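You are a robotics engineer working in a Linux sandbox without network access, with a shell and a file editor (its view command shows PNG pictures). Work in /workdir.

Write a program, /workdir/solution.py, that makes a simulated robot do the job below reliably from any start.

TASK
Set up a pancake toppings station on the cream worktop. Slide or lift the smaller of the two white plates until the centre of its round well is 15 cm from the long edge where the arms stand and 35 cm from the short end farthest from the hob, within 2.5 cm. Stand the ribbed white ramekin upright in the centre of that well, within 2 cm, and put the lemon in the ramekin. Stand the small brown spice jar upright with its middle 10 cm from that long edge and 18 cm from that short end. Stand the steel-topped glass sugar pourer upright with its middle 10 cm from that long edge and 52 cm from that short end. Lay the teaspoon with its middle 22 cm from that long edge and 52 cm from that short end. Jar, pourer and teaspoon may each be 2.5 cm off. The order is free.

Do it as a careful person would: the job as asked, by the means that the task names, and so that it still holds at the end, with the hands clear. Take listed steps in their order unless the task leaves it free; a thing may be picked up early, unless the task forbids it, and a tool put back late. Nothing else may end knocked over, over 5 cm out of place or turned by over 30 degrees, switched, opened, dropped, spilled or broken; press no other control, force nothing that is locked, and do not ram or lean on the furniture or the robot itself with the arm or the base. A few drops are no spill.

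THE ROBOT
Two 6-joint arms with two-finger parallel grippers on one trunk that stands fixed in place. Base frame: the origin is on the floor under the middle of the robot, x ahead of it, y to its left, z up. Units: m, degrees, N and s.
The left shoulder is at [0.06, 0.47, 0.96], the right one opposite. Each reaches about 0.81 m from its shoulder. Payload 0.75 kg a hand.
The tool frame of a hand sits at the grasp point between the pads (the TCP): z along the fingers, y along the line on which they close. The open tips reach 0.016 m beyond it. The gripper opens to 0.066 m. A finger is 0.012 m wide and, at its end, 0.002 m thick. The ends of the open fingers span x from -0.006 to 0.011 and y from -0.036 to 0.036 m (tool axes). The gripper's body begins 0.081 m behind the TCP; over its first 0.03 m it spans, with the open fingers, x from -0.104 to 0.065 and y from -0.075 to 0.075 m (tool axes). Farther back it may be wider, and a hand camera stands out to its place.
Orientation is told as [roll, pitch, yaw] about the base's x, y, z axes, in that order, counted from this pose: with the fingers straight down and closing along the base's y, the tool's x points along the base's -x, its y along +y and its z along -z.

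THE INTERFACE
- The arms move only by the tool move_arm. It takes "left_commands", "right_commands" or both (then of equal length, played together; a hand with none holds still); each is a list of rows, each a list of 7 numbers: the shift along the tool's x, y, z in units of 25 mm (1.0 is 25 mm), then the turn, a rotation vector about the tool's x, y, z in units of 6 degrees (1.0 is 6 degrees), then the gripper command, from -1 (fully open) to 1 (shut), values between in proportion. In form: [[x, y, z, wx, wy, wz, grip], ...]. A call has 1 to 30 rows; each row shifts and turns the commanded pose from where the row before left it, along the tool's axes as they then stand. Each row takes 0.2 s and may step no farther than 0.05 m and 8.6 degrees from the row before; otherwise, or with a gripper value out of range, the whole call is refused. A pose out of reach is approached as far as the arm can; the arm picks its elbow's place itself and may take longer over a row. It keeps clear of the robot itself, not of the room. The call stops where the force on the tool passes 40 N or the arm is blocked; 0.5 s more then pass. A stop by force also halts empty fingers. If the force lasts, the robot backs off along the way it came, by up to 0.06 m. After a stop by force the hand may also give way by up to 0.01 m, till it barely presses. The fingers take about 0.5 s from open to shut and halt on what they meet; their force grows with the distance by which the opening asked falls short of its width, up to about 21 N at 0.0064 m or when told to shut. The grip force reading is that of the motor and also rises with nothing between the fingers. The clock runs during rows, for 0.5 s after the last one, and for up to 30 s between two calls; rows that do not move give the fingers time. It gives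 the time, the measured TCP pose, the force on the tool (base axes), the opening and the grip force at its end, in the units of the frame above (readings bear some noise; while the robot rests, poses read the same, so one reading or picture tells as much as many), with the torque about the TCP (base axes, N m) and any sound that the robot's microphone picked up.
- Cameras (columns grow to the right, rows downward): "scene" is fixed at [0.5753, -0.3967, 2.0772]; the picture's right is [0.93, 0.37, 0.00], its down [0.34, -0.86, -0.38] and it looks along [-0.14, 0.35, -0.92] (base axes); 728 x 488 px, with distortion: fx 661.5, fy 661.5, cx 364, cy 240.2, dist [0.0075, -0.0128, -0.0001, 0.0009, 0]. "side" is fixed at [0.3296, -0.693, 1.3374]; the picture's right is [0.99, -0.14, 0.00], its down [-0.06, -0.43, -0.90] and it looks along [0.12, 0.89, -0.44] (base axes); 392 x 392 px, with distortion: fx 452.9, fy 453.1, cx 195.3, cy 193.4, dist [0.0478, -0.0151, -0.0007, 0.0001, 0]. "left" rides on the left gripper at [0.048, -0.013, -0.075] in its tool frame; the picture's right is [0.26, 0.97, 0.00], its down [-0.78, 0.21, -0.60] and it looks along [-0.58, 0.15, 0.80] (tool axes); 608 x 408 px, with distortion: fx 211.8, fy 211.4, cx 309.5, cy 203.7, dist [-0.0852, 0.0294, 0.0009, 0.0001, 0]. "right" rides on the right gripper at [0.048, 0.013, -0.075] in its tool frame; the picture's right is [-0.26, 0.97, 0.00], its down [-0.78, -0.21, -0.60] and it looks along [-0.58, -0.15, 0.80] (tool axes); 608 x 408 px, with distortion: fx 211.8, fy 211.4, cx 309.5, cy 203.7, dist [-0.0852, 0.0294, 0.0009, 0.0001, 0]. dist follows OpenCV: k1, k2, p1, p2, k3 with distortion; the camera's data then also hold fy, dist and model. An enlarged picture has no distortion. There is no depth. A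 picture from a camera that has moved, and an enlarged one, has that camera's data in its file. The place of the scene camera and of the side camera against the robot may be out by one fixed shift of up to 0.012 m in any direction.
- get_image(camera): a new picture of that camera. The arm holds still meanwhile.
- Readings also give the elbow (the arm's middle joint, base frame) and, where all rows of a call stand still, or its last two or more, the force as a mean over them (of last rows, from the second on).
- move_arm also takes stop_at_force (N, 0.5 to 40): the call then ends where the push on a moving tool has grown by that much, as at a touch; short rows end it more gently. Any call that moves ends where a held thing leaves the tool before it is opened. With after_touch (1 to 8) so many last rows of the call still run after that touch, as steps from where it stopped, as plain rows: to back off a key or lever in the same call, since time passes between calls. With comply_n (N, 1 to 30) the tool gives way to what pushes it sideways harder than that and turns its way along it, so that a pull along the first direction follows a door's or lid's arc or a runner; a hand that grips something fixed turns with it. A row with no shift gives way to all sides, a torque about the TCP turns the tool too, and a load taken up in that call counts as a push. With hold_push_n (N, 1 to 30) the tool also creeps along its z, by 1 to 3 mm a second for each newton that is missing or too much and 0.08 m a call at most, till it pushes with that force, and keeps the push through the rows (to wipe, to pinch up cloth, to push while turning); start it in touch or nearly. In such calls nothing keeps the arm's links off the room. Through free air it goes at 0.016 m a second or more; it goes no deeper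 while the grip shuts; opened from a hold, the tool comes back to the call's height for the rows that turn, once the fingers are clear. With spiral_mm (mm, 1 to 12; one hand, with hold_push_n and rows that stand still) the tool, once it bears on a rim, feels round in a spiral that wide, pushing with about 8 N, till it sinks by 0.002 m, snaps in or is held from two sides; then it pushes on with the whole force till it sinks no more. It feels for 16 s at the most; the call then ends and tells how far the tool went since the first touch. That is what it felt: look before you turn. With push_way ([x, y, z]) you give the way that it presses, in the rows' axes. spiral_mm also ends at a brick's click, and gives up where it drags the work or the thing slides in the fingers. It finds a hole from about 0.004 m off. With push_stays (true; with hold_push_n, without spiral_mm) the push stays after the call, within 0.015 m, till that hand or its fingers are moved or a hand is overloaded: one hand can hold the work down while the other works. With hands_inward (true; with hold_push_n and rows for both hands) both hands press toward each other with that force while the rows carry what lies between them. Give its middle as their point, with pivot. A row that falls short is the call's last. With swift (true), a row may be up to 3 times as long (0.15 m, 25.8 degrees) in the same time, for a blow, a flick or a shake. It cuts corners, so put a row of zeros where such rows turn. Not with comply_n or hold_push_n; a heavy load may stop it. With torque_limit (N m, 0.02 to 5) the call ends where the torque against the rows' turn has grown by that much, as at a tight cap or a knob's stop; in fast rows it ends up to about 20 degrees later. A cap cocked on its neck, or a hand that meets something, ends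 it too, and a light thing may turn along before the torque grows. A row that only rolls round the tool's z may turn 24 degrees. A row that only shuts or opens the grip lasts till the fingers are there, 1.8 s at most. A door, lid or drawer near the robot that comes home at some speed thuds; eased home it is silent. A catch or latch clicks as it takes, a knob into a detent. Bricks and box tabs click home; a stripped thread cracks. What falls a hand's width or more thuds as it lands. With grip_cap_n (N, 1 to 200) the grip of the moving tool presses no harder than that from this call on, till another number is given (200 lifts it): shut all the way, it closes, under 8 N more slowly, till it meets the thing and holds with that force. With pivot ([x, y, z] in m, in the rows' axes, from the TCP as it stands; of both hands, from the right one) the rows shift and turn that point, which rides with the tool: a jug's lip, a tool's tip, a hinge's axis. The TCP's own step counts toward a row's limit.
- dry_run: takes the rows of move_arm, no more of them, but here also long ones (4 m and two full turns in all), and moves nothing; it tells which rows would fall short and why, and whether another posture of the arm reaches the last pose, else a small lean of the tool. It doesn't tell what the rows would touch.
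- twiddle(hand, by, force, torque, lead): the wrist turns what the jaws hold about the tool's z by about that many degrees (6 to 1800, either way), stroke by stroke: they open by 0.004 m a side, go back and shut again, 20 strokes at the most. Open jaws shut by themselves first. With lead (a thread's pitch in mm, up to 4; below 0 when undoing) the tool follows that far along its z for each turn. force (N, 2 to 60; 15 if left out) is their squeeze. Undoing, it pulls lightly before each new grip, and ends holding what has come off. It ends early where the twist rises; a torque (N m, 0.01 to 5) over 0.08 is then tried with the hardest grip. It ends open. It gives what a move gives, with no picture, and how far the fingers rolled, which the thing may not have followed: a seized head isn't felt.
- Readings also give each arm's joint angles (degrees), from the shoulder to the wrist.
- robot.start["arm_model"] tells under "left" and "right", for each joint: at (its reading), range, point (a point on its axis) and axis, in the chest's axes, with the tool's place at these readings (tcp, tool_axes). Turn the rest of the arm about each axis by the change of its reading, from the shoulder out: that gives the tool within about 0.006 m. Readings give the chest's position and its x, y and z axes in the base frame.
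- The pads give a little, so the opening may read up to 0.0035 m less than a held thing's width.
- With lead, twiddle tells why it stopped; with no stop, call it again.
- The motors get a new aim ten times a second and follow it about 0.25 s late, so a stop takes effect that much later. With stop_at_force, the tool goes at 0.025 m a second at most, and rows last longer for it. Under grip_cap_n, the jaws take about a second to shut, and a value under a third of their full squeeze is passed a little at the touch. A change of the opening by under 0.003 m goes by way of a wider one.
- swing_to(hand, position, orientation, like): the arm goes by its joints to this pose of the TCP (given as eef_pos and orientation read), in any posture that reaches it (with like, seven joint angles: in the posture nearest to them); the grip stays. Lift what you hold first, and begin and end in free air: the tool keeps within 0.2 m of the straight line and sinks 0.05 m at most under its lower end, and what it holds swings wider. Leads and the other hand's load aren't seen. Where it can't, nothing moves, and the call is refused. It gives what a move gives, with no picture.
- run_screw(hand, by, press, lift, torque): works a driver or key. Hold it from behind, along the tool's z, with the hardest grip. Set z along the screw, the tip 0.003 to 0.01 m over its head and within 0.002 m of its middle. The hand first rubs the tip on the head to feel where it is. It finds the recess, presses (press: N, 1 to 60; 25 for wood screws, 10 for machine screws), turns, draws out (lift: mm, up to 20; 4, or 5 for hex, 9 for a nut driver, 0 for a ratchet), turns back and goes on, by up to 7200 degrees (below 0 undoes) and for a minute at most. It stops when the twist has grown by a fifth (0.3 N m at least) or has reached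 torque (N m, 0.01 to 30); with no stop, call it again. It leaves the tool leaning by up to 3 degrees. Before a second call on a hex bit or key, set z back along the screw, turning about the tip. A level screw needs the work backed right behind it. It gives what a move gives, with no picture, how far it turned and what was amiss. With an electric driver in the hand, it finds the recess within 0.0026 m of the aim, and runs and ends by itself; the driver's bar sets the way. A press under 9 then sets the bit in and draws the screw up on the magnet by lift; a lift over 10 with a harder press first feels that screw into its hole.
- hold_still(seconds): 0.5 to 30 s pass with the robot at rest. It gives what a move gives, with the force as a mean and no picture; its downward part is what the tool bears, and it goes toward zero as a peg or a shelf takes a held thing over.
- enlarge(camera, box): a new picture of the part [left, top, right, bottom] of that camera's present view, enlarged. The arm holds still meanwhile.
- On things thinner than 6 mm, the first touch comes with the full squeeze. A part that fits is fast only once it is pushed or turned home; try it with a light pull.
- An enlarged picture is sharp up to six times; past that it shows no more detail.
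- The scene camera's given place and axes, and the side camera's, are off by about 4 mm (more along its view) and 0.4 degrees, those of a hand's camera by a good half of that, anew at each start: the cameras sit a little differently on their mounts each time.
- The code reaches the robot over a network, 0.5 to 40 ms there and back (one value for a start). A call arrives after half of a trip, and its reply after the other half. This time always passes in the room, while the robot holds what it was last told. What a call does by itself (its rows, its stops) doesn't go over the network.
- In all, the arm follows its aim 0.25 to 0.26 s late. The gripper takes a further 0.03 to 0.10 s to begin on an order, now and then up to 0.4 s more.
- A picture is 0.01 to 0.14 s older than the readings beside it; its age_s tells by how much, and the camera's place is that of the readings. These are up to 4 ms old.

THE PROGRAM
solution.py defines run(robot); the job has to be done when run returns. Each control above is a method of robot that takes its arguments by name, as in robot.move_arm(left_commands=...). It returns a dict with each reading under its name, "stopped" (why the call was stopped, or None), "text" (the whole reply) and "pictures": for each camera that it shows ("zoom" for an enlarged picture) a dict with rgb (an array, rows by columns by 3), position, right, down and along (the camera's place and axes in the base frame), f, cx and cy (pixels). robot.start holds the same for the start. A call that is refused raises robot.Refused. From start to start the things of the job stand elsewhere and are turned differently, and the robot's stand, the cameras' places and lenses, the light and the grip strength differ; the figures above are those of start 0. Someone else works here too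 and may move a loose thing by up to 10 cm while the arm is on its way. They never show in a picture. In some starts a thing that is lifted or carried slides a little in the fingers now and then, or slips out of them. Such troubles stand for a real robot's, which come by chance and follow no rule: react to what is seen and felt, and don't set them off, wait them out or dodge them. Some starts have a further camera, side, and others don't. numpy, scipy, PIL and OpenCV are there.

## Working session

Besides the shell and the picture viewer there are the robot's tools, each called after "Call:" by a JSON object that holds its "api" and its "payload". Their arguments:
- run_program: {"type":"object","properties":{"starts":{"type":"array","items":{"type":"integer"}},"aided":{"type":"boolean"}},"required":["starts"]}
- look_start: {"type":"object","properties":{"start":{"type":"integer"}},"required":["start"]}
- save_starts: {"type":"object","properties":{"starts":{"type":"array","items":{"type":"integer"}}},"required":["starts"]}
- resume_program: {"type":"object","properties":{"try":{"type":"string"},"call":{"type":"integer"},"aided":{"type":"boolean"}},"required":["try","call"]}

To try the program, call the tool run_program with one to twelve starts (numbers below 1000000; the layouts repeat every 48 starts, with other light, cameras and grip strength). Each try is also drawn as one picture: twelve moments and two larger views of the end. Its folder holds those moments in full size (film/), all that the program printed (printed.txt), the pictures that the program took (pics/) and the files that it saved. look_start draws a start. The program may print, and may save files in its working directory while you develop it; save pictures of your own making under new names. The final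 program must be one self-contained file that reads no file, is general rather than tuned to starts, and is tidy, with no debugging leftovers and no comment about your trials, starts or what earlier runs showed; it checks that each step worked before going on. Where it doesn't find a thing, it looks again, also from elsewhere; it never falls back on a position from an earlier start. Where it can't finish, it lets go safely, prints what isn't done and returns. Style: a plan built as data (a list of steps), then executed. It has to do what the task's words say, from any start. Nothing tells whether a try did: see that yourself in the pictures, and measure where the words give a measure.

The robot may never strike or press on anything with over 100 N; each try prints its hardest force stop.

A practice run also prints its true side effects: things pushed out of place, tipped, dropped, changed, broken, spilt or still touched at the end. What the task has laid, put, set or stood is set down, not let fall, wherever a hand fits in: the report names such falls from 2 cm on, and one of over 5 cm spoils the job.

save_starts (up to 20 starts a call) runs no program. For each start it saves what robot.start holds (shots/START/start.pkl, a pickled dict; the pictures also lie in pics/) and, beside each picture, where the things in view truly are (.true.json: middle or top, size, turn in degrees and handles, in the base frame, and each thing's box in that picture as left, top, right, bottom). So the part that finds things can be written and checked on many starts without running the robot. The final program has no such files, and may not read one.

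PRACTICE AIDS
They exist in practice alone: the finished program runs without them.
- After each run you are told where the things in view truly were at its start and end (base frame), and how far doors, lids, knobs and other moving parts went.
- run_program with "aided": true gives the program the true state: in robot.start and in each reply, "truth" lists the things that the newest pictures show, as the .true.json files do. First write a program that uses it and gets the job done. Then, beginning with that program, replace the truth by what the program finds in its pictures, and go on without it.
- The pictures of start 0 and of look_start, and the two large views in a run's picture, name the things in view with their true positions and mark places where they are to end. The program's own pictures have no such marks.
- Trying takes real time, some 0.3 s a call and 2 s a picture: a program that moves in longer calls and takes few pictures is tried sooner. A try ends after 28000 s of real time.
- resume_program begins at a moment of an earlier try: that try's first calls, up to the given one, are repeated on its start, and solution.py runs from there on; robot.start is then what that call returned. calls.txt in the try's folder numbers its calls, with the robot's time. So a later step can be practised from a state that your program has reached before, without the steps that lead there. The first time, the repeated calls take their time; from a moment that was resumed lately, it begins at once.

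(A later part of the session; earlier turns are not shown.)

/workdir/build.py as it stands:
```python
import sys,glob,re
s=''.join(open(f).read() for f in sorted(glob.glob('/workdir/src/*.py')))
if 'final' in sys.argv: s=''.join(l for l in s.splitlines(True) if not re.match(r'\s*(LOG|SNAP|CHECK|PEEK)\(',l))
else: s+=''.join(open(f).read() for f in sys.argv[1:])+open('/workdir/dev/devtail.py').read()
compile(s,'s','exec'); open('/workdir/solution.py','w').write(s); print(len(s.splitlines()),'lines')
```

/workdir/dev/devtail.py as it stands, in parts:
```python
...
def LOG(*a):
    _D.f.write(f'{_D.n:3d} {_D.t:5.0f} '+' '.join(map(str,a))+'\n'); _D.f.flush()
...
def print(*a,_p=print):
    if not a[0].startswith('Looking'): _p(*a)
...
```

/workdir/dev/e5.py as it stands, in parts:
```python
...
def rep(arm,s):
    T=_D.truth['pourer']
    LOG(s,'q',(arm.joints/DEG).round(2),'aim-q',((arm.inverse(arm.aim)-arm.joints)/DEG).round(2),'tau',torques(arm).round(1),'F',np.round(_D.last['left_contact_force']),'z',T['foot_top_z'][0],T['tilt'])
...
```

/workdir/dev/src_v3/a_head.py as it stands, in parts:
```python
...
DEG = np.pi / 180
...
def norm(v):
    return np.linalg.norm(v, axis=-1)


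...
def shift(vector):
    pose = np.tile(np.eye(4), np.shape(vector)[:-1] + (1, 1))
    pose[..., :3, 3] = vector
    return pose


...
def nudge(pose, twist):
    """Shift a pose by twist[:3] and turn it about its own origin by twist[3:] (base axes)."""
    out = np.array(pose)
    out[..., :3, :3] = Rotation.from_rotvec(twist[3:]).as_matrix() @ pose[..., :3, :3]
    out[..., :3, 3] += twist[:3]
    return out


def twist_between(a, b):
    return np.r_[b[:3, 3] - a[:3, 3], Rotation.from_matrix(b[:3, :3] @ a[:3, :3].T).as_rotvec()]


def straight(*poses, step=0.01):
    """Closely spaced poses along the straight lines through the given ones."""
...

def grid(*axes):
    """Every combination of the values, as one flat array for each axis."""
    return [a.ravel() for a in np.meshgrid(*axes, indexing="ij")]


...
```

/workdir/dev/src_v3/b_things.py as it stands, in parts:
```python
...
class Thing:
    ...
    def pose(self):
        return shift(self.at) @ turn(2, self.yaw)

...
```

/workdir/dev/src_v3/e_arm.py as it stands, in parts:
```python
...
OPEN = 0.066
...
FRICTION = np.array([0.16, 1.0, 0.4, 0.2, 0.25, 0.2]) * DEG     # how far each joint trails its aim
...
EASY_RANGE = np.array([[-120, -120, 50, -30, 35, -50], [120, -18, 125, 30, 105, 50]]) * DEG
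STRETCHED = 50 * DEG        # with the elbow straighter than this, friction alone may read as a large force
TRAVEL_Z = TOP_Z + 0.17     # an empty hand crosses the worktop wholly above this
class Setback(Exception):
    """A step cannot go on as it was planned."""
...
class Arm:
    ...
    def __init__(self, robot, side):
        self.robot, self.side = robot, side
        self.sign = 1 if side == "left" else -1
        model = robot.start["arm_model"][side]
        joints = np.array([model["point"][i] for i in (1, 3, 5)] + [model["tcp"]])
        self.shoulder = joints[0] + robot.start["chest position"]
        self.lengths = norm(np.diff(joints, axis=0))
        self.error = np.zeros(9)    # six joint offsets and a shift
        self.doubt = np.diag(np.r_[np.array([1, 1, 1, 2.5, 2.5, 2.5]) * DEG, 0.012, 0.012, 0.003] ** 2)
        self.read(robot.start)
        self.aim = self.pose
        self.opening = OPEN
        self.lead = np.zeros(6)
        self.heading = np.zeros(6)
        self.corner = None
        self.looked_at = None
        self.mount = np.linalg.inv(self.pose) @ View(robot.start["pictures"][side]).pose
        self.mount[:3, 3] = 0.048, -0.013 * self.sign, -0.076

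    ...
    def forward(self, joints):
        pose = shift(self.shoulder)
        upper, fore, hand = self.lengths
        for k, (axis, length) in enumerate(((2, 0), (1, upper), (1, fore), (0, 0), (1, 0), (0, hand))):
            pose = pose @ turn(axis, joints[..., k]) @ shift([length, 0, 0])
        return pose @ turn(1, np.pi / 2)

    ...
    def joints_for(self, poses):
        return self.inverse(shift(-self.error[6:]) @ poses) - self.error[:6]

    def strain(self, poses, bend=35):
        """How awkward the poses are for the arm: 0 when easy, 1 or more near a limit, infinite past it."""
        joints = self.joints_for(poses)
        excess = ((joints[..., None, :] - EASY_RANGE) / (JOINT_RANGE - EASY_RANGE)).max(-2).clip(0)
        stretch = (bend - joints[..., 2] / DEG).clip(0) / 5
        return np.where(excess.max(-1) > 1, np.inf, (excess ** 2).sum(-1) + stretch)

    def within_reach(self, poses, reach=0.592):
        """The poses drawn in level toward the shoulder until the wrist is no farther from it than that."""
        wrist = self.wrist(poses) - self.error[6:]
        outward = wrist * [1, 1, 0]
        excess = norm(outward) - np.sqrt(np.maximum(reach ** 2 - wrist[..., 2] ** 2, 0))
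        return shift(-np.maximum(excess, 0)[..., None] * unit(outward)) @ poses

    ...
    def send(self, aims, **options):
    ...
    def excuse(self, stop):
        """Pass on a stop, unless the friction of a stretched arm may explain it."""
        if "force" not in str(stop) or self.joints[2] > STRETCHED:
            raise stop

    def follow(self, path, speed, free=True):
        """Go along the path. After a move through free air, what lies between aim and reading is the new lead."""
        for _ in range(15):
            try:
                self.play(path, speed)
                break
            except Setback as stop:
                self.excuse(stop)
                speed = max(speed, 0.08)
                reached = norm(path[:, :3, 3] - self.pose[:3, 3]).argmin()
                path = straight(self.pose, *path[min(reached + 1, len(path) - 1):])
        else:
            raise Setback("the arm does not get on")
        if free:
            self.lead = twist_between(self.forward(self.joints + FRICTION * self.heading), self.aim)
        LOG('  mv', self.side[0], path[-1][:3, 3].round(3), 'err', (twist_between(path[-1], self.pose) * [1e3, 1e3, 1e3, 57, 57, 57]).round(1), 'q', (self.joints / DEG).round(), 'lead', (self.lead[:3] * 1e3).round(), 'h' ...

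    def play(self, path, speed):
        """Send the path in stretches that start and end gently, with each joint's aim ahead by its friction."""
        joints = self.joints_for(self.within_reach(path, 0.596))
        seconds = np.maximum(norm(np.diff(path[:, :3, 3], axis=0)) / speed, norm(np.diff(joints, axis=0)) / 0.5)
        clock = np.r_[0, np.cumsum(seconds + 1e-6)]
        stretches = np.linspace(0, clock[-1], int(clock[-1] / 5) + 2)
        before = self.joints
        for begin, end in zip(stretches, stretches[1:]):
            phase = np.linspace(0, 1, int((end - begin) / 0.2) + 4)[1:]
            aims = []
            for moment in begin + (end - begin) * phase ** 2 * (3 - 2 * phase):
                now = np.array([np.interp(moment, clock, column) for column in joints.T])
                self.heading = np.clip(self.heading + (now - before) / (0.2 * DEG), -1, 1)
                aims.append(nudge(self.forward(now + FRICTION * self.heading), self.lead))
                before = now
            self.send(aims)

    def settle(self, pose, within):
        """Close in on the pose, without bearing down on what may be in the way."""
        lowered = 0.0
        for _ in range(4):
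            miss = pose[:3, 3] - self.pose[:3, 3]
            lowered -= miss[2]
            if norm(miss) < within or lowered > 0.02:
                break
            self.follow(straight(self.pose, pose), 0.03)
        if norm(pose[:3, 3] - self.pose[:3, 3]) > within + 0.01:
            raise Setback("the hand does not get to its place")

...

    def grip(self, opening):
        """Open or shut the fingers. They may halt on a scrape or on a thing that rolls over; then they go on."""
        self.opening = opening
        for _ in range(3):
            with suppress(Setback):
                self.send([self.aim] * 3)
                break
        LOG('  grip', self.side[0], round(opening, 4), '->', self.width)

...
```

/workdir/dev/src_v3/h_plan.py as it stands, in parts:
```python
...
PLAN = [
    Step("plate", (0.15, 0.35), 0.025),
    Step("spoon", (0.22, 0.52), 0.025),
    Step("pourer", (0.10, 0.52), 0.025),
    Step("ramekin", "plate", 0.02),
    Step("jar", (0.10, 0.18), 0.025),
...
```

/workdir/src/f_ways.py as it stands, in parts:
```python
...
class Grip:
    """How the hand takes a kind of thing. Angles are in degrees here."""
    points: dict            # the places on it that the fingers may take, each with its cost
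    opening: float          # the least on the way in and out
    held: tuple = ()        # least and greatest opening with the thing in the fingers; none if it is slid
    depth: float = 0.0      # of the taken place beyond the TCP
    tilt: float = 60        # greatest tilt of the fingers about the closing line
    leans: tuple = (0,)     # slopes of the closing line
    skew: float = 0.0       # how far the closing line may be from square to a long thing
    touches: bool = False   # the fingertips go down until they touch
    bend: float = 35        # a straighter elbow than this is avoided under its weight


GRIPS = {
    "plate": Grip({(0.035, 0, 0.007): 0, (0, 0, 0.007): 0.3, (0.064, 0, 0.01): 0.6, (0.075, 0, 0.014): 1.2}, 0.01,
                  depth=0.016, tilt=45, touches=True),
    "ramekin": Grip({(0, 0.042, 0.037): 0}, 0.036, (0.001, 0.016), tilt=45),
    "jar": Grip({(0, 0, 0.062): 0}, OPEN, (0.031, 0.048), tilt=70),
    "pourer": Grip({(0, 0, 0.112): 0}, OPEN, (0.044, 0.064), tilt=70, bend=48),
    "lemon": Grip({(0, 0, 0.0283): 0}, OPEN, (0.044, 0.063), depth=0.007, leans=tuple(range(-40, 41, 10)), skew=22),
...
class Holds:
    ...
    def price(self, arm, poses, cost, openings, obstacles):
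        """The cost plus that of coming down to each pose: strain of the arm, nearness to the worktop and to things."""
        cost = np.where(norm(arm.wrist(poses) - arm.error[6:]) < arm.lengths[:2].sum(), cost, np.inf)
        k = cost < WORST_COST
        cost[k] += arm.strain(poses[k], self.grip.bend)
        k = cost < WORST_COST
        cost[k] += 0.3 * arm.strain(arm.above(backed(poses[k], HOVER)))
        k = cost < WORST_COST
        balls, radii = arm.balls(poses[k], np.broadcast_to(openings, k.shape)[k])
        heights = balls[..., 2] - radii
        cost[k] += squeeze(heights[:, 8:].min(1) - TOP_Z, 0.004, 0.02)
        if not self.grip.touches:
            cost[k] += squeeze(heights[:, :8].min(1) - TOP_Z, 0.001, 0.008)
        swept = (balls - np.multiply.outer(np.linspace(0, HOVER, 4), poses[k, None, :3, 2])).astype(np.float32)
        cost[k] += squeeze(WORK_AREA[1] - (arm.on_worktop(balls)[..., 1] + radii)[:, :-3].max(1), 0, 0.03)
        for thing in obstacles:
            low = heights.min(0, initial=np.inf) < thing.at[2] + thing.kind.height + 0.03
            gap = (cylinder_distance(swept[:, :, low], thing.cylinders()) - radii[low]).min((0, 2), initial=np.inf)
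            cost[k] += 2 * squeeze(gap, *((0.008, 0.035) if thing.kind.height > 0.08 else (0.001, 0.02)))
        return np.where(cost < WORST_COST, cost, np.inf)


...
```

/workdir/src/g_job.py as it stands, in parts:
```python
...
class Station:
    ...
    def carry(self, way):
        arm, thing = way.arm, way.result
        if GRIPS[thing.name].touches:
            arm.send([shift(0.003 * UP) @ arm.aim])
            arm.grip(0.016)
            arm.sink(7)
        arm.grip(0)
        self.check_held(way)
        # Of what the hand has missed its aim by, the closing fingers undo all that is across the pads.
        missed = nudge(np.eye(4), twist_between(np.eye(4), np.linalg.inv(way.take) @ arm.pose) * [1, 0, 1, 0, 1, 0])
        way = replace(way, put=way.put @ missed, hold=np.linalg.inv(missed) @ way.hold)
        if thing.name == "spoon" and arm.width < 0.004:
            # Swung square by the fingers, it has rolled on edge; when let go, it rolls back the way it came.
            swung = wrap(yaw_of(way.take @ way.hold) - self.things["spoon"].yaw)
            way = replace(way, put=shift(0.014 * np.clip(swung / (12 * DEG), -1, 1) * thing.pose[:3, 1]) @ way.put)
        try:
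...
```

```bash
cd /workdir && W=190 ./lg '018*' .
```

```text
== runs/018_start31
2 [-0.5 0] q [-27.14 -39.48 48.21 -13.41 38.45 18.06] aim-q [-0.02 -0.56 0.25 -0.03 -0 0.04] tau [-0.2 1.8 4.9 0.1 2.8 -0.1] F [-18 10 -4] z 0.85 0
3 [-0.5 0] q [-27.15 -39.45 48.19 -13.57 38.47 18.4] aim-q [-0.01 -1.09 0.26 0.13 0.47 -0.3] tau [0.4 -1.4 -2.2 0 -1.4 0] F [6 -2 2] z 0.85 1
4 [-0.5 0] q [-27.12 -39.45 48.14 -13.58 38.63 18.35] aim-q [-0.04 -1.59 0.31 0.15 0.82 -0.25] tau [0.3 -0.7 -4 -0.1 -3.2 0] F [15 -8 0] z 0.85 0
5 [-0.5 0] q [-27.07 -39.52 48.22 -13.68 38.86 18.24] aim-q [-0.1 -2.01 0.24 0.24 1.08 -0.14] tau [1.6 -0.5 -5.4 -0.1 -4.4 -0.1] F [23 -10 0] z 0.85 0
6 [-0.5 0] q [-27.11 -39.65 48.16 -13.29 39.7 17.79] aim-q [-0.06 -2.38 0.29 -0.15 0.74 0.31] tau [1.8 0.2 -4.4 -0 -3.9 -0.1] F [20 -9 -1] z 0.85 0
7 [-0.5 0] q [-27.12 -39.82 48.29 -13.22 40.05 17.79] aim-q [-0.04 -2.71 0.17 -0.22 0.9 0.31] tau [1.7 -0.1 -5.9 -0.1 -4.9 -0.1] F [26 -12 -0] z 0.85 0
8 [-0.5 0] q [-27.17 -40.02 48.48 -13.23 40.49 18.05] aim-q [0 -3.01 -0.03 -0.21 0.96 0.05] tau [0.7 1.7 -5.1 -0.1 -4.8 0] F [27 -15 -3] z 0.85 0
9 [-0.5 0] q [-27.14 -40.24 48.55 -13.51 41.24 18.53] aim-q [-0.02 -3.3 -0.09 0.07 0.71 -0.43] tau [0.7 3.2 -3.3 0.1 -3.9 0.1] F [24 -12 -5] z 0.85 1
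10 [-0.5 0] q [-27.12 -40.44 48.56 -13.57 42.08 18.63] aim-q [-0.05 -3.6 -0.1 0.14 0.37 -0.53] tau [0.7 5 -0.7 0.2 -2.4 0] F [17 -9 -8] z 0.85 1
11 [-0.5 0] q [-27.13 -40.94 48.65 -13.59 42.41 18.64] aim-q [-0.03 -3.6 -0.19 0.15 0.54 -0.55] tau [1.1 3.5 -4 0 -4.5 0] F [28 -14 -5] z 0.855 1
12 [-0.5 0] q [-27.16 -41.45 48.79 -13.3 43.03 18.19] aim-q [-0.01 -3.58 -0.33 -0.14 0.41 -0.1] tau [0.5 5.6 -0.4 0.1 -2.4 -0] F [17 -9 -9] z 0.858 2
13 [-0.5 0] q [-27.15 -41.87 48.75 -13.41 43.75 18.57] aim-q [-0.01 -3.66 -0.3 -0.03 0.2 -0.47] tau [0.7 6.4 0.7 0.4 -1.7 0.1] F [15 -8 -10] z 0.861 2
14 [0.5 0] q [-27.14 -41.87 48.65 -13.71 43.61 18.94] aim-q [-0.02 -3.16 -0.2 0.27 -0.17 -0.84] tau [0.1 3.9 -0.7 0.1 -1.6 0.1] F [15 -8 -5] z 0.862 1
15 [0.5 0] q [-27.13 -41.89 48.64 -13.73 43.43 18.67] aim-q [-0.04 -2.64 -0.19 0.29 -0.48 -0.57] tau [0.6 5.8 5 0.4 2 -0] F [-5 4 -9] z 0.863 1
16 [0.5 0] q [-27.14 -41.95 48.51 -13.67 43.29 18.59] aim-q [-0.02 -2.09 -0.05 0.23 -0.84 -0.49] tau [-0.3 4.9 5.4 0.3 2.9 -0] F [-9 5 -7] z 0.865 1
17 [0.5 0] q [-27.16 -41.96 48.52 -13.51 42.31 18.27] aim-q [-0 -1.57 -0.06 0.07 -0.36 -0.17] tau [0.8 1.6 0.2 0.2 -0.1 -0] F [5 -1 -2] z 0.868 0
18 [0.5 0] q [-27.15 -41.95 48.52 -13.62 41.9 18.51] aim-q [-0.01 -1.08 -0.07 0.18 -0.45 -0.41] tau [-0.5 1.8 2.8 0.1 2 0.1] F [-7 3 -2] z 0.869 0
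19 [0.5 0] q [-27.12 -41.9 48.48 -13.89 41.22 18.9] aim-q [-0.04 -0.64 -0.02 0.45 -0.27 -0.8] tau [0.2 -0.8 -1.6 0 -0.8 0.1] F [6 -3 2] z 0.87 1
20 [0 0.3] q [-27.13 -41.85 48.95 -13.58 40.5 18.38] aim-q [-0.03 -0.68 -0.19 0.14 0.15 -0.28] tau [-0.1 -0.5 -1.4 -0.1 -0.7 0] F [6 -3 2] z 0.867 1
21 [0 0.3] q [-27.16 -41.83 49.52 -13.57 40.2 18.44] aim-q [-0.01 -0.7 -0.47 0.13 0.15 -0.34] tau [0.3 -0.5 -1.8 0.1 -0.9 0.1] F [7 -4 2] z 0.863 1
22 [0 0.3] q [-27.16 -41.82 49.7 -13.62 40.02 18.5] aim-q [-0 -0.71 -0.34 0.18 0.03 -0.4] tau [-0.1 0.2 0.3 0.1 0.4 0] F [-0 0 0] z 0.862 1
23 [0 0.3] q [-27.15 -41.84 50.03 -13.77 39.63 18.68] aim-q [-0.02 -0.69 -0.37 0.33 0.12 -0.58] tau [0.1 -0.9 -1.9 -0 -1 0] F [7 -4 2] z 0.861 1
24 [0 0.3] q [-27.16 -41.77 49.99 -13.87 39.61 18.82] aim-q [-0 -0.77 -0.04 0.43 -0.16 -0.72] tau [-0.3 -1 -1.8 -0.1 -0.7 0] F [5 -4 2] z 0.86 1
25 [0 0.3] q [-27.14 -41.76 50.08 -13.76 39.49 18.56] aim-q [-0.03 -0.77 0.18 0.33 -0.34 -0.46] tau [0.4 -0.5 -1.4 -0.1 -0.7 -0] F [6 -3 2] z 0.86 1
26 [0 0.3] q [-27.17 -41.74 50.21 -13.52 39.27 18.3] aim-q [0.01 -0.8 0.34 0.08 -0.42 -0.2] tau [0.1 -0.7 -1.6 -0.1 -0.8 0] F [6 -3 2] z 0.859 1
27 [0 0.3] q [-27.16 -41.75 50.39 -13.63 39.02 18.41] aim-q [-0 -0.79 0.47 0.19 -0.47 -0.31] tau [-0.4 -1.3 -2 -0.1 -0.8 0.1] F [6 -4 3] z 0.858 1
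28 [0 0.3] q [-27.15 -41.74 50.99 -13.71 38.62 18.57] aim-q [-0.01 -0.79 0.17 0.28 -0.37 -0.47] tau [-0.2 -0.9 -2 -0.1 -0.9 0] F [7 -4 2] z 0.855 1
29 [0 0.3] q [-27.1 -41.68 51.13 -14.04 38.27 18.97] aim-q [-0.06 -0.85 0.33 0.6 -0.33 -0.87] tau [-0.7 -1.5 -2 -0.2 -0.8 0] F [5 -4 3] z 0.854 1
30 [0 -0.3] q [-26.96 -41.69 51.23 -14.22 38.21 19.22] aim-q [-0.21 -0.85 -0.08 0.78 0.04 -1.13] tau [-0.8 1.3 3.4 0 2.1 -0] F [-12 5 -2] z 0.854 1
31 [0 -0.3] q [-26.97 -41.66 51.22 -14.15 38.29 19.16] aim-q [-0.19 -0.87 -0.37 0.71 0.26 -1.06] tau [-0.4 3.7 6.1 0.2 3.2 -0.1] F [-17 9 -6] z 0.853 1
32 [0 -0.3] q [-26.99 -41.58 50.99 -13.87 38.7 18.76] aim-q [-0.17 -0.96 -0.43 0.44 0.15 -0.66] tau [-0.1 3.3 4.4 0.2 2.1 -0] F [-10 6 -6] z 0.853 1
33 [0 -0.3] q [-27.02 -41.58 50.9 -13.67 38.84 18.49] aim-q [-0.14 -0.96 -0.65 0.23 0.31 -0.39] tau [-0.5 4.9 8 0.3 4.3 -0] F [-22 12 -8] z 0.853 1
34 [0 -0.3] q [-27.09 -41.56 50.82 -13.52 38.98 18.31] aim-q [-0.07 -0.98 -0.87 0.09 0.47 -0.21] tau [-0.6 5 7.3 0.3 3.8 0] F [-19 10 -8] z 0.853 0
35 [-0.5 0] q [-27.17 -41.6 50.58 -13.22 39.63 17.9] aim-q [0 -1.43 -0.63 -0.22 0.32 0.2] tau [-0.7 5 5.5 0.2 2.4 -0] F [-11 5 -8] z 0.854 0
36 [-0.5 0] q [-27.16 -41.56 50.49 -13.42 40.14 18.34] aim-q [-0.01 -1.98 -0.54 -0.01 0.3 -0.24] tau [-0.5 6.4 6.2 0.4 2.6 0.1] F [-10 5 -10] z 0.853 0
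37 [-0.5 0] q [-27.17 -41.62 50.52 -13.4 40.39 18.38] aim-q [0.01 -2.41 -0.56 -0.04 0.55 -0.28] tau [0.2 5.3 3 0.3 0.5 0] F [1 -1 -9] z 0.853 1
38 [-0.5 0] q [-27.15 -41.64 50.51 -13.51 40.87 18.46] aim-q [-0.02 -2.89 -0.55 0.07 0.58 -0.36] tau [0.3 6 2.7 0.2 -0 -0] F [5 -2 -10] z 0.852 1
39 [-0.5 0] q [-27.13 -41.68 50.41 -13.4 41.51 18.36] aim-q [-0.03 -3.35 -0.46 -0.04 0.44 -0.26] tau [0.5 6.2 1.7 0.2 -0.8 -0] F [10 -5 -10] z 0.852 1
40 [-0.5 0] q [-27.15 -41.94 50.47 -13.55 41.97 18.79] aim-q [-0.01 -3.6 -0.52 0.11 0.48 -0.7] tau [-0.3 6.1 0.4 0.1 -1.8 0.1] F [14 -9 -10] z 0.853 2
41 [-0.5 0] q [-27.16 -42.31 50.44 -13.48 42.48 18.75] aim-q [-0.01 -3.73 -0.49 0.05 0.47 -0.65] tau [0.1 6.9 2.1 0.2 -0.7 -0] F [9 -5 -11] z 0.856 2
42 [-0.5 0] q [-27.17 -42.75 50.4 -13.39 43.17 18.59] aim-q [0.01 -3.79 -0.44 -0.04 0.28 -0.49] tau [0.3 7.8 3.3 0.3 -0.2 -0] F [7 -4 -12] z 0.86 2
43 [0 0.3] q [-27.16 -42.92 50.25 -13.38 43.29 18.62] aim-q [-0.01 -3.61 0.01 -0.06 -0.14 -0.52] tau [0.6 4.9 -1.8 0 -2.9 -0] F [22 -12 -7] z 0.863 2
44 [0 0.3] q [-27.12 -43.05 50.39 -13.45 43.19 18.7] aim-q [-0.04 -3.48 0.17 0.01 -0.34 -0.6] tau [1.5 3.3 -3.7 0.1 -3.8 -0] F [27 -13 -4] z 0.864 2
45 [0 0.3] q [-27.13 -43.09 50.75 -13.48 42.76 18.7] aim-q [-0.03 -3.45 0.11 0.04 -0.21 -0.6] tau [0.7 2.6 -4.7 -0 -4.3 0] F [29 -15 -2] z 0.862 2
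46 [0 0.3] q [-27.09 -43.2 51.13 -13.73 42.44 19.03] aim-q [-0.08 -3.33 0.03 0.29 -0.19 -0.93] tau [0.3 2.9 -4.2 -0.1 -3.9 0.1] F [27 -15 -3] z 0.862 1
47 [0 0.3] q [-27.06 -43.21 51.31 -13.81 42.26 18.92] aim-q [-0.11 -3.33 0.14 0.37 -0.32 -0.82] tau [0.6 2.8 -4.2 0 -3.8 0.1] F [27 -14 -3] z 0.861 1
48 [0 0.3] q [-27.05 -43.25 51.54 -13.91 42.09 18.96] aim-q [-0.11 -3.28 0.21 0.48 -0.44 -0.86] tau [0.2 2.9 -4.1 -0 -3.8 0.1] F [26 -15 -3] z 0.86 1
49 [0 0.3] q [-26.95 -43.25 51.99 -14.08 41.77 19] aim-q [-0.21 -3.28 0.07 0.65 -0.43 -0.9] tau [0.8 2.8 -4.4 0.1 -3.9 0.1] F [28 -14 -3] z 0.857 2
50 [0 0.3] q [-26.95 -43.29 52.3 -13.93 41.14 18.86] aim-q [-0.21 -3.25 0.06 0.49 -0.09 -0.76] tau [1.2 2.6 -4.4 -0.1 -3.8 -0] F [27 -13 -3] z 0.857 1
51 [0 0.3] q [-26.95 -43.4 53.03 -13.91 40.69 18.86] aim-q [-0.21 -3.14 -0.38 0.47 0.06 -0.76] tau [0.3 2 -5 -0.2 -4 0] F [27 -15 -2] z 0.854 2
52 [0 0.3] q [-26.96 -43.36 53.23 -13.91 40.55 18.89] aim-q [-0.2 -3.18 -0.27 0.48 -0.11 -0.79] tau [0.7 2.8 -4.5 0 -3.9 0.1] F [28 -14 -3] z 0.852 2
```

```bash
cd /workdir && cat > dev/st.py <<'E'
import glob,re,sys
for d in sorted(glob.glob('runs/'+sys.argv[1])):
    cur='';held=0;n=0;q=None;o=[]
    for l in open(d+'/log.txt'):
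        if ' STEP ' in l: cur=l.split()[3][:3]
        if 'STOPPED' in l and 'force' in l: n+=1; first=l.split()[0] if n==1 else first; continue
        m=re.search(r'mv (\w).* q \[(.*?)\] lead \[(.*?)\] h \[(.*?)\]',l)
        if n and (m or ' grip ' in l or 'sunk' in l or 'SETB' in l):
            o.append(f"{first}:{cur}{'H' if held else ''} {n}x {q}>{m[2].split()[2] if m else l.split()[2]}"); n=0
        if ' grip ' in l: held=l.split()[4]=='0'
        if m: q=m[2].split()[2]
    if o: print(d[5:],' | '.join(o).replace('.',''))
E
python3 dev/st.py '01[246]*'
```

```text
012_start0 242:lemH 1x 25>40
012_start1 87:pouH 1x 37>38 | 89:pouH 1x 38>grip | 112:pouH 1x 33>36 | 141:pouH 1x 36>36 | 167:pouH 1x 39>42
012_start10 76:spo 1x 32>grip
012_start7 163:jarH 1x 94>grip
014_start15 54:pouH 5x 42>41 | 60:pouH 5x 41>42 | 67:pouH 11x 42>50 | 102:pouH 8x 47>23 | 112:pouH 1x 23>sunk | 137:pouH 2x 45>46 | 142:pouH 8x 44>47 | 151:pouH 1x 47>sunk | 179:pouH 9x 44>46
014_start25 85:spo 1x 27>grip
016_start26 123:pouH 1x 46>49 | 148:pouH 1x 43>74
016_start29 62:pouH 10x 44>51 | 100:pouH 4x 47>71
016_start31 120:pouH 15x 45>44 | 136:pouH 1x 44>sunk | 161:pouH 4x 43>52 | 197:pouH 9x 42>65
016_start34 130:pouH 18x 40>44 | 172:pouH 1x 41>38 | 175:pouH 22x 38>40 | 233:pouH 25x 43>43 | 259:pouH 1x 43>sunk | 284:pouH 1x 42>42 | 286:pouH 15x 42>42 | 302:pouH 1x 42>sunk
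```

```bash
cd /workdir && python3 - <<'E'
import sys; sys.path.append('dev'); from ed import *
sub('e','    def follow(self','        LOG(\'  mv\'','''    def follow(self, path, speed, free=True):
        """Go along the path. After a move through free air, what lies between aim and reading is the new lead."""
        for stops in range(5):
            stretched = (self.joints_for(path)[:, 2] < STRETCHED).cumprod().sum() if stops or self.laden else 0
            try:
                if stretched:
                    self.inch(path[:stretched + 1])
                if stretched < len(path) - 1:
                    self.play(path[stretched:], speed)
                break
            except Setback as stop:
                self.excuse(stop)
                reached = norm(path[:, :3, 3] - self.pose[:3, 3]).argmin()
                path = straight(self.pose, *path[min(reached + 1, len(path) - 1):])
        else:
            raise Setback("the arm does not get on")
        if free:
            self.lead = twist_between(self.forward(self.joints + FRICTION * self.heading), self.aim)
            if self.opening > 0:    # an empty hand hardly sags; rather, the record of its aim has drifted
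                self.aim = shift(-self.lead[:3]) @ self.aim
                self.lead[:3] = 0
''')
rep('e','''    def settle(self''','''    def inch(self, path):
        """Move shoulder and elbow by turns, easing off the idle one, so that their friction does not add up."""
        joints = self.joints_for(self.within_reach(path, 0.596))
        progress = np.r_[0, np.cumsum(norm(np.diff(joints[:, :3], axis=0)) / (3 * DEG) + 1e-6)]
        now, aims = self.joints, []
        for moment in np.linspace(0, progress[-1], int(progress[-1]) + 2)[1:]:
            step = interpolate(moment, progress, joints) - now
            for moving, idle in ((1, 2), (2, 1))[::1 if step[1] < step[2] else -1]:     # up first, then down
                part = step / 2
                part[[moving, idle]] = step[moving], 0
                self.heading = np.clip(self.heading + part / (0.2 * DEG), -1, 1)
                self.heading[idle] = 0.3 * self.heading[moving]
                aims += [self.aim_for(now + share * part) for share in (0.4, 0.8, 1)]
                now = now + part
        self.send(aims)

    def settle(self''')
rep('e','''now = np.array([np.interp(moment, clock, column) for column in joints.T])''','now = interpolate(moment, clock, joints)')
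rep('e','aims.append(nudge(self.forward(now + FRICTION * self.heading), self.lead))','aims.append(self.aim_for(now))')
rep('e','''    def play(self, path, speed):
        """Send the path in stretches that start and end gently, with each joint's aim ahead by its friction."""''','''    def aim_for(self, joints):
        """The aim that brings the joints to these angles: each is ahead by its friction, and all by the lead."""
        return nudge(self.forward(joints + FRICTION * self.heading), self.lead)

    def play(self, path, speed):
        """Send the path in stretches that start and end gently."""''')
rep('e','''        self.opening = OPEN
        self.lead''','''        self.opening = OPEN
        self.laden = False
        self.lead''')
rep('e','self.joints[2] > STRETCHED:','self.joints[2] > STRETCHED + 5 * DEG:')
rep('e','''        self.opening = opening
        for _''','''        self.opening, self.laden = opening, heavy
        for _''')
rep('e','def grip(self, opening):','def grip(self, opening, heavy=False):')
rep('a','STRETCHED = 50 * DEG','STRETCHED = 58 * DEG')
rep('a','''def grid(*axes):''','''def interpolate(moment, moments, rows):
    return np.array([np.interp(moment, moments, column) for column in rows.T])


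def grid(*axes):''')
rep('f','''    bend: float = 35        # a straighter elbow than this is avoided under its weight''','''    heavy: bool = False     # its weight adds much to the friction of the joints''')
rep('f','tilt=70, bend=48)','tilt=70, heavy=True)')
rep('f','arm.strain(poses[k], self.grip.bend)','arm.strain(poses[k], 40 if self.grip.heavy else 35)')
rep('g','arm.grip(0)\n','arm.grip(0, GRIPS[thing.name].heavy)\n')
E
cat > dev/e6.py <<'E'
PLAN[:]=[p for p in PLAN if p.name in('plate','pourer')]
E
python3 build.py dev/e6.py; export OMP_NUM_THREADS=1; python3 dev/p1.py pourer 1 15 16 26 29 31 34 | grep pourer
```

```text
1532 lines
    pourer left cost 1.8 to [0.1  0.52] skew 50 x 10 op 66 | tilt 55 lean 0 q[-23 -37  49 -43  34  54] | tilt 55 lean 0 q[-21 -54  80 -55  83 116]
    pourer left cost 2.8 to [0.1  0.52] skew 50 x 10 op 66 | tilt 65 lean 0 q[-24 -32  46 -62  27  71] | tilt 65 lean 0 q[-27 -35  51 -65  86 106]
    pourer left cost 2.4 to [0.1  0.52] skew 10 x 16 op 66 | tilt 65 lean 0 q[-38 -33  49  66  28 -76] | tilt 65 lean 0 q[ -69  -38   58   63   90 -112]
    pourer left cost 0.5 to [0.1  0.52] skew 40 x 10 op 66 | tilt 40 lean 0 q[-20 -41  49 -18  45  28] | tilt 40 lean 0 q[-36 -65  88 -29  32  43]
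    pourer left cost 1.4 to [0.1  0.52] skew 20 x 13 op 66 | tilt 50 lean 0 q[-32 -37  48  18  32 -23] | tilt 50 lean 0 q[-56 -71 102  63  31 -85]
    pourer left cost 0.9 to [0.1  0.52] skew 40 x 10 op 66 | tilt 45 lean 0 q[-26 -39  48 -16  38  22] | tilt 45 lean 0 q[-37 -71  99 -49  31  69]
    pourer left cost 1.3 to [0.1  0.52] skew 20 x 13 op 66 | tilt 45 lean 0 q[-21 -39  48   1  36  -1] | tilt 45 lean 0 q[-50 -77 107  50  28 -69]Traceback (most recent call last):
  File "<stdin>", line 59, in <module>
  File "/workdir/dev/ed.py", line 6, in rep
    p=_p(p); s=open(p).read(); assert s.count(a)==1,(a,s.count(a)); open(p,'w').write(s.replace(a,b))
                                      ^^^^^^^^^^^^^
AssertionError: ('STRETCHED = 50 * DEG', 0)
```

```bash
cd /workdir && python3 - <<'E'
import sys; sys.path.append('dev'); from ed import *
rep('e','STRETCHED = 50 * DEG','STRETCHED = 58 * DEG')
rep('a','''def grid(*axes):''','''def interpolate(moment, moments, rows):
    return np.array([np.interp(moment, moments, column) for column in rows.T])


def grid(*axes):''')
rep('f','''    bend: float = 35        # a straighter elbow than this is avoided under its weight''','''    heavy: bool = False     # its weight adds much to the friction of the joints''')
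rep('f','tilt=70, bend=48)','tilt=70, heavy=True)')
rep('f','arm.strain(poses[k], self.grip.bend)','arm.strain(poses[k], 40 if self.grip.heavy else 35)')
rep('g','arm.grip(0)\n','arm.grip(0, GRIPS[thing.name].heavy)\n')
E
export OMP_NUM_THREADS=1; python3 dev/p1.py pourer 1 15 16 26 29 31 34 | grep pourer; python3 build.py
```

```text
    pourer left cost 1.3 to [0.1  0.52] skew 20 x 13 op 66 | tilt 45 lean 0 q[-31 -35  40  12  41 -17] | tilt 45 lean 0 q[-50 -77 107  50  28 -69]
    pourer left cost 1.9 to [0.1  0.52] skew 10 x 15 op 66 | tilt 60 lean 0 q[-36 -30  40  47  32 -56] | tilt 60 lean 0 q[ -64  -35   48   60   86 -104]
    pourer left cost 1.8 to [0.1  0.52] skew 50 x 10 op 66 | tilt 55 lean 0 q[-26 -32  40 -36  35  45] | tilt 55 lean 0 q[-32 -46  66 -57  78 105]
    pourer left cost 0.5 to [0.1  0.52] skew 20 x 11 op 66 | tilt 35 lean 0 q[-25 -39  44   4  50  -6] | tilt 35 lean 0 q[-42 -64  86   2  34  -4]
    pourer left cost 0.9 to [0.1  0.52] skew 40 x 10 op 66 | tilt 45 lean 0 q[-27 -35  40 -14  41  20] | tilt 45 lean 0 q[-37 -71  99 -49  31  69]
    pourer left cost 0.8 to [0.1  0.52] skew 40 x 10 op 66 | tilt 40 lean 0 q[-27 -36  40 -12  47  18] | tilt 40 lean 0 q[-38 -70  95 -37  35  57]
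    pourer left cost 1.0 to [0.1  0.52] skew 20 x 12 op 66 | tilt 40 lean 0 q[-21 -36  40   1  46  -1] | tilt 40 lean 0 q[-49 -76 104  37  31 -56]
1535 lines
```

Call:
{"api": "run_program", "payload": {"starts": [1,15,16,29,31,34], "aided": true}}

```text
start 1: the program ran to its end; ended at 635 s after 408 calls; force stops 26, the hardest at 40 N; side effects: none; picture: runs/019_start1/film.png
truly, at the start (base frame, m): side plate middle [0.41, 0.1, 0.86], turned 180.0 degrees; island worktop top [0.68, 0.45, 0.85], turned 180.0 degrees; ramekin middle [0.356, -0.259, 0.873], turned -2.0 degrees; spice jar middle [0.52, -0.187, 0.9], turned -85.0 degrees; sugar pourer middle [0.662, 0.139, 0.917], turned -176.0 degrees; lemon middle [0.526, -0.284, 0.878], turned 46.0 degrees; teaspoon middle [0.556, 0.087, 0.857], turned -90.0 degrees; lid middle [0.52, -0.187, 0.944], turned -85.0 degrees
truly, at the end (base frame, m): side plate middle [0.452, 0.004, 0.86], turned -178.0 degrees; island worktop top [0.68, 0.45, 0.85], turned 180.0 degrees; ramekin middle [0.448, 0.005, 0.879], turned 13.0 degrees; spice jar middle [0.403, -0.17, 0.9], turned -75.0 degrees; sugar pourer middle [0.4, 0.169, 0.917], turned 172.0 degrees; lemon middle [0.45, 0.004, 0.895], turned 63.0 degrees; teaspoon middle [0.522, 0.166, 0.857], turned -80.0 degrees; lid middle [0.403, -0.17, 0.944], turned -75.0 degrees

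start 15: the program ran to its end; ended at 770 s after 496 calls; force stops 50, the hardest at 40 N; side effects: none; picture: runs/019_start15/film.png
truly, at the start (base frame, m): side plate middle [0.46, 0.0, 0.86], turned -180.0 degrees; island worktop top [0.73, 0.35, 0.85], turned -180.0 degrees; ramekin middle [0.422, -0.298, 0.873], turned -42.0 degrees; spice jar middle [0.49, -0.409, 0.9], turned 62.0 degrees; sugar pourer middle [0.68, 0.11, 0.917], turned -160.0 degrees; lemon middle [0.636, -0.346, 0.878], turned -97.0 degrees; teaspoon middle [0.616, -0.149, 0.857], turned -90.0 degrees; lid middle [0.49, -0.409, 0.944], turned 62.0 degrees
truly, at the end (base frame, m): side plate middle [0.501, -0.099, 0.86], turned 179.0 degrees; island worktop top [0.73, 0.35, 0.85], turned -180.0 degrees; ramekin middle [0.498, -0.1, 0.879], turned -19.0 degrees; spice jar middle [0.448, -0.271, 0.9], turned 82.0 degrees; sugar pourer middle [0.643, 0.083, 0.917], turned -178.0 degrees; lemon middle [0.497, -0.098, 0.897], turned -101.0 degrees; teaspoon middle [0.576, 0.069, 0.857], turned -69.0 degrees; lid middle [0.448, -0.271, 0.944], turned 82.0 degrees; bottle cap middle [0.455, 0.465, 1.056], turned 162.0 degrees; batter bottle middle [0.455, 0.465, 0.956], turned 162.0 degrees
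Not done: the pourer is not at its place.

start 16: the program ran to its end; ended at 730 s after 439 calls; force stops 33, the hardest at 40 N; side effects: none; picture: runs/019_start16/film.png
truly, at the start (base frame, m): side plate middle [0.41, 0.0, 0.86], turned -180.0 degrees; island worktop top [0.68, 0.35, 0.85], turned -180.0 degrees; ramekin middle [0.349, -0.402, 0.873], turned 21.0 degrees; spice jar middle [0.518, -0.308, 0.9], turned -172.0 degrees; sugar pourer middle [0.664, 0.101, 0.917], turned -101.0 degrees; lemon middle [0.701, -0.289, 0.878], turned 10.0 degrees; teaspoon middle [0.548, -0.137, 0.857], turned -90.0 degrees; lid middle [0.518, -0.308, 0.944], turned -172.0 degrees; bottle cap middle [0.405, 0.465, 1.056], turned 162.0 degrees
truly, at the end (base frame, m): side plate middle [0.443, -0.091, 0.86], turned -174.0 degrees; island worktop top [0.68, 0.35, 0.85], turned -180.0 degrees; ramekin middle [0.442, -0.091, 0.879], turned 55.0 degrees; spice jar middle [0.402, -0.269, 0.9], turned -162.0 degrees; sugar pourer middle [0.692, 0.039, 0.917], turned -103.0 degrees; lemon middle [0.439, -0.089, 0.896], turned 26.0 degrees; teaspoon middle [0.522, 0.078, 0.857], turned 2.0 degrees; lid middle [0.402, -0.269, 0.944], turned -162.0 degrees; bottle cap middle [0.405, 0.465, 1.056], turned 162.0 degrees; batter bottle middle [0.405, 0.465, 0.956], turned 162.0 degrees
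Not done: the pourer is not at its place.

start 29: the program ran to its end; ended at 607 s after 391 calls; force stops 30, the hardest at 40 N; side effects: none; picture: runs/019_start29/film.png
truly, at the start (base frame, m): side plate middle [0.41, 0.05, 0.86], turned -180.0 degrees; island worktop top [0.68, 0.4, 0.85], turned -180.0 degrees; ramekin middle [0.353, -0.345, 0.873], turned -100.0 degrees; spice jar middle [0.572, -0.219, 0.9], turned 63.0 degrees; sugar pourer middle [0.658, 0.133, 0.917], turned 70.0 degrees; lemon middle [0.606, -0.307, 0.878], turned -158.0 degrees; teaspoon middle [0.591, 0.001, 0.857], turned -90.0 degrees; lid middle [0.572, -0.219, 0.944], turned 63.0 degrees
truly, at the end (base frame, m): side plate middle [0.445, -0.041, 0.86], turned 180.0 degrees; island worktop top [0.68, 0.4, 0.85], turned -180.0 degrees; ramekin middle [0.446, -0.042, 0.879], turned -84.0 degrees; spice jar middle [0.402, -0.22, 0.9], turned 74.0 degrees; sugar pourer middle [0.675, 0.189, 0.917], turned 68.0 degrees; lemon middle [0.445, -0.043, 0.896], turned -121.0 degrees; teaspoon middle [0.528, 0.122, 0.857], turned -76.0 degrees; lid middle [0.402, -0.22, 0.944], turned 74.0 degrees; bottle cap middle [0.405, 0.515, 1.056], turned 162.0 degrees; batter bottle middle [0.405, 0.515, 0.956], turned 162.0 degrees
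Not done: the pourer is not at its place.

start 31: the program ran to its end; ended at 639 s after 407 calls; force stops 30, the hardest at 40 N; side effects: none; picture: runs/019_start31/film.png
truly, at the start (base frame, m): side plate middle [0.41, 0.05, 0.86], turned 180.0 degrees; island worktop top [0.68, 0.4, 0.85], turned 180.0 degrees; ramekin middle [0.408, -0.353, 0.873], turned -111.0 degrees; spice jar middle [0.502, -0.195, 0.9], turned 152.0 degrees; sugar pourer middle [0.645, 0.144, 0.917], turned 60.0 degrees; lemon middle [0.696, -0.261, 0.878], turned -15.0 degrees; teaspoon middle [0.54, 0.036, 0.857], turned -90.0 degrees; lid middle [0.502, -0.195, 0.944], turned 152.0 degrees
truly, at the end (base frame, m): side plate middle [0.449, -0.051, 0.86], turned 173.0 degrees; island worktop top [0.68, 0.4, 0.85], turned 180.0 degrees; ramekin middle [0.448, -0.047, 0.879], turned -82.0 degrees; spice jar middle [0.4, -0.218, 0.9], turned 152.0 degrees; sugar pourer middle [0.604, 0.11, 0.917], turned 55.0 degrees; lemon middle [0.446, -0.044, 0.896], turned 5.0 degrees; teaspoon middle [0.523, 0.113, 0.857], turned -82.0 degrees; lid middle [0.4, -0.218, 0.944], turned 152.0 degrees; bottle cap middle [0.405, 0.515, 1.056], turned 162.0 degrees
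Not done: the pourer is not at its place.

start 34: the program ran to its end; ended at 372 s after 243 calls; force stops 4, the hardest at 40 N; side effects: none; picture: runs/019_start34/film.png
truly, at the start (base frame, m): side plate middle [0.41, 0.1, 0.86], turned 180.0 degrees; island worktop top [0.68, 0.45, 0.85], turned 180.0 degrees; ramekin middle [0.335, -0.267, 0.873], turned -87.0 degrees; spice jar middle [0.606, -0.201, 0.9], turned -74.0 degrees; sugar pourer middle [0.691, 0.234, 0.917], turned 56.0 degrees; lemon middle [0.606, -0.074, 0.878], turned 100.0 degrees; teaspoon middle [0.542, 0.021, 0.857], turned -90.0 degrees; lid middle [0.606, -0.201, 0.944], turned -74.0 degrees
truly, at the end (base frame, m): side plate middle [0.452, -0.003, 0.86], turned -178.0 degrees; island worktop top [0.68, 0.45, 0.85], turned 180.0 degrees; ramekin middle [0.45, -0.002, 0.879], turned -65.0 degrees; spice jar middle [0.405, -0.167, 0.9], turned -66.0 degrees; sugar pourer middle [0.403, 0.163, 0.917], turned 27.0 degrees; lemon middle [0.448, -0.004, 0.908], turned 90.0 degrees; teaspoon middle [0.521, 0.169, 0.857], turned -70.0 degrees; lid middle [0.405, -0.167, 0.944], turned -66.0 degrees
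```

```bash
cd /workdir; ./sm '019*' x; python3 dev/st.py '019*'
```

```text
019_1 12:plaL !unseen 25:plaL 49:spoL 85:plaR 108:pouL !the arm does not get on 136:pouL !the arm does not get on 166:pouL !the arm does not get on 193:pouL !the arm does not get on 223:pouL !the arm does not get on 251:pouL 287:ramR !slip 310:ramR 344:jarR 374:lemR 
    RESULT pla 4 jar 3 pou 1 spo 4 ram 4 lem 2/t16 z 0.895
019_15 12:plaL 36:spoR 77:spoL 120:spoL 155:plaR 178:pouL !the arm does not get on 213:pouL !the arm does not get on 249:pouL !the arm does not get on 281:pouL !the arm does not get on 309:pouL !the arm does not get on 339:pouL !the arm does not get on 371:pouL !the arm does not get on 400:ramR 434:jarR 463:lemR 
    RESULT pla 1 jar 2 pou 193 spo 6 ram 3 lem 2/t37 z 0.897
019_16 12:spoR 47:plaR 70:spoR !miss 93:spoR 134:pouL !the arm does not get on 163:pouL !the arm does not get on 201:pouL !the arm does not get on 237:pouL !the hand finds nothing to bear 274:pouL !unseen 284:pouL !the arm does not get on 319:ramR !slip 342:ramR 377:jarR 406:lemR 
    RESULT pla 11 jar 2 pou 294 spo 8 ram 1 lem 4/t36 z 0.896
019_29 12:plaR 38:plaR 63:pouL !the arm does not get on 92:pouL !the arm does not get on 121:pouL !the arm does not get on 156:pouL !the arm does not get on 186:pouL <187 pou 34 91 0> !unseen 194:pouL !the arm does not get on 224:pouL !the arm does not get on 252:spoL 293:ramR 328:jarR 357:lemR 
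    RESULT pla 10 jar 2 pou 284 spo 8 ram 1 lem 1/t20 z 0.896
019_31 12:plaR !unseen 21:plaR 44:spoL <47 spo 8 23 0> <49 spo 20 57 0> !unseen 55:spoL 90:plaR 113:pouL !the arm does not get on 140:pouL !the arm does not get on 171:pouL !the arm does not get on 200:pouL !the pourer has slid in the fin 225:pouL !the arm does not get on 253:pouL !the arm does not get on 282:pouL !the arm does not get on 309:ramR 345:jarR 374:lemR 
    RESULT pla 1 jar 2 pou 204 spo 8 ram 4 lem 4/t35 z 0.896
019_34 12:plaL 35:spoL 73:plaL 97:pouL 139:ramR 174:jarR !the jar has slid in the finger 207:lemR 
    RESULT pla 4 jar 6 pou 8 spo 1 ram 2 lem 3/t27 z 0.908
019_start1 124:pouH 5x 36>42 | 153:pouH 5x 38>42 | 181:pouH 5x 38>42 | 210:pouH 5x 36>39 | 238:pouH 5x 37>43 | 266:pouH 1x 39>68
019_start15 113:spoH 1x 65>grip | 194:pouH 4x 36>36 | 199:pouH 10x 36>grip | 231:pouH 8x 35>36 | 266:pouH 6x 37>37 | 273:pouH 1x 37>sunk | 297:pouH 5x 35>42 | 326:pouH 5x 38>41 | 357:pouH 5x 37>31 | 387:pouH 5x 36>38
019_start16 151:pouH 5x 39>46 | 179:pouH 4x 40>40 | 185:pouH 5x 40>39 | 217:pouH 1x 38>36 | 220:pouH 5x 36>35 | 255:pouH 5x 35>25 | 299:pouH 3x 35>35 | 303:pouH 5x 35>30
019_start29 79:pouH 5x 37>44 | 108:pouH 5x 38>39 | 140:pouH 5x 39>33 | 172:pouH 5x 36>36 | 211:pouH 5x 37>39 | 240:pouH 5x 38>42
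019_start31 128:pouH 5x 36>43 | 158:pouH 5x 39>38 | 187:pouH 5x 37>42 | 240:pouH 5x 36>38 | 269:pouH 5x 35>40 | 297:pouH 5x 39>44
019_start34 114:pouH 4x 38>67
```

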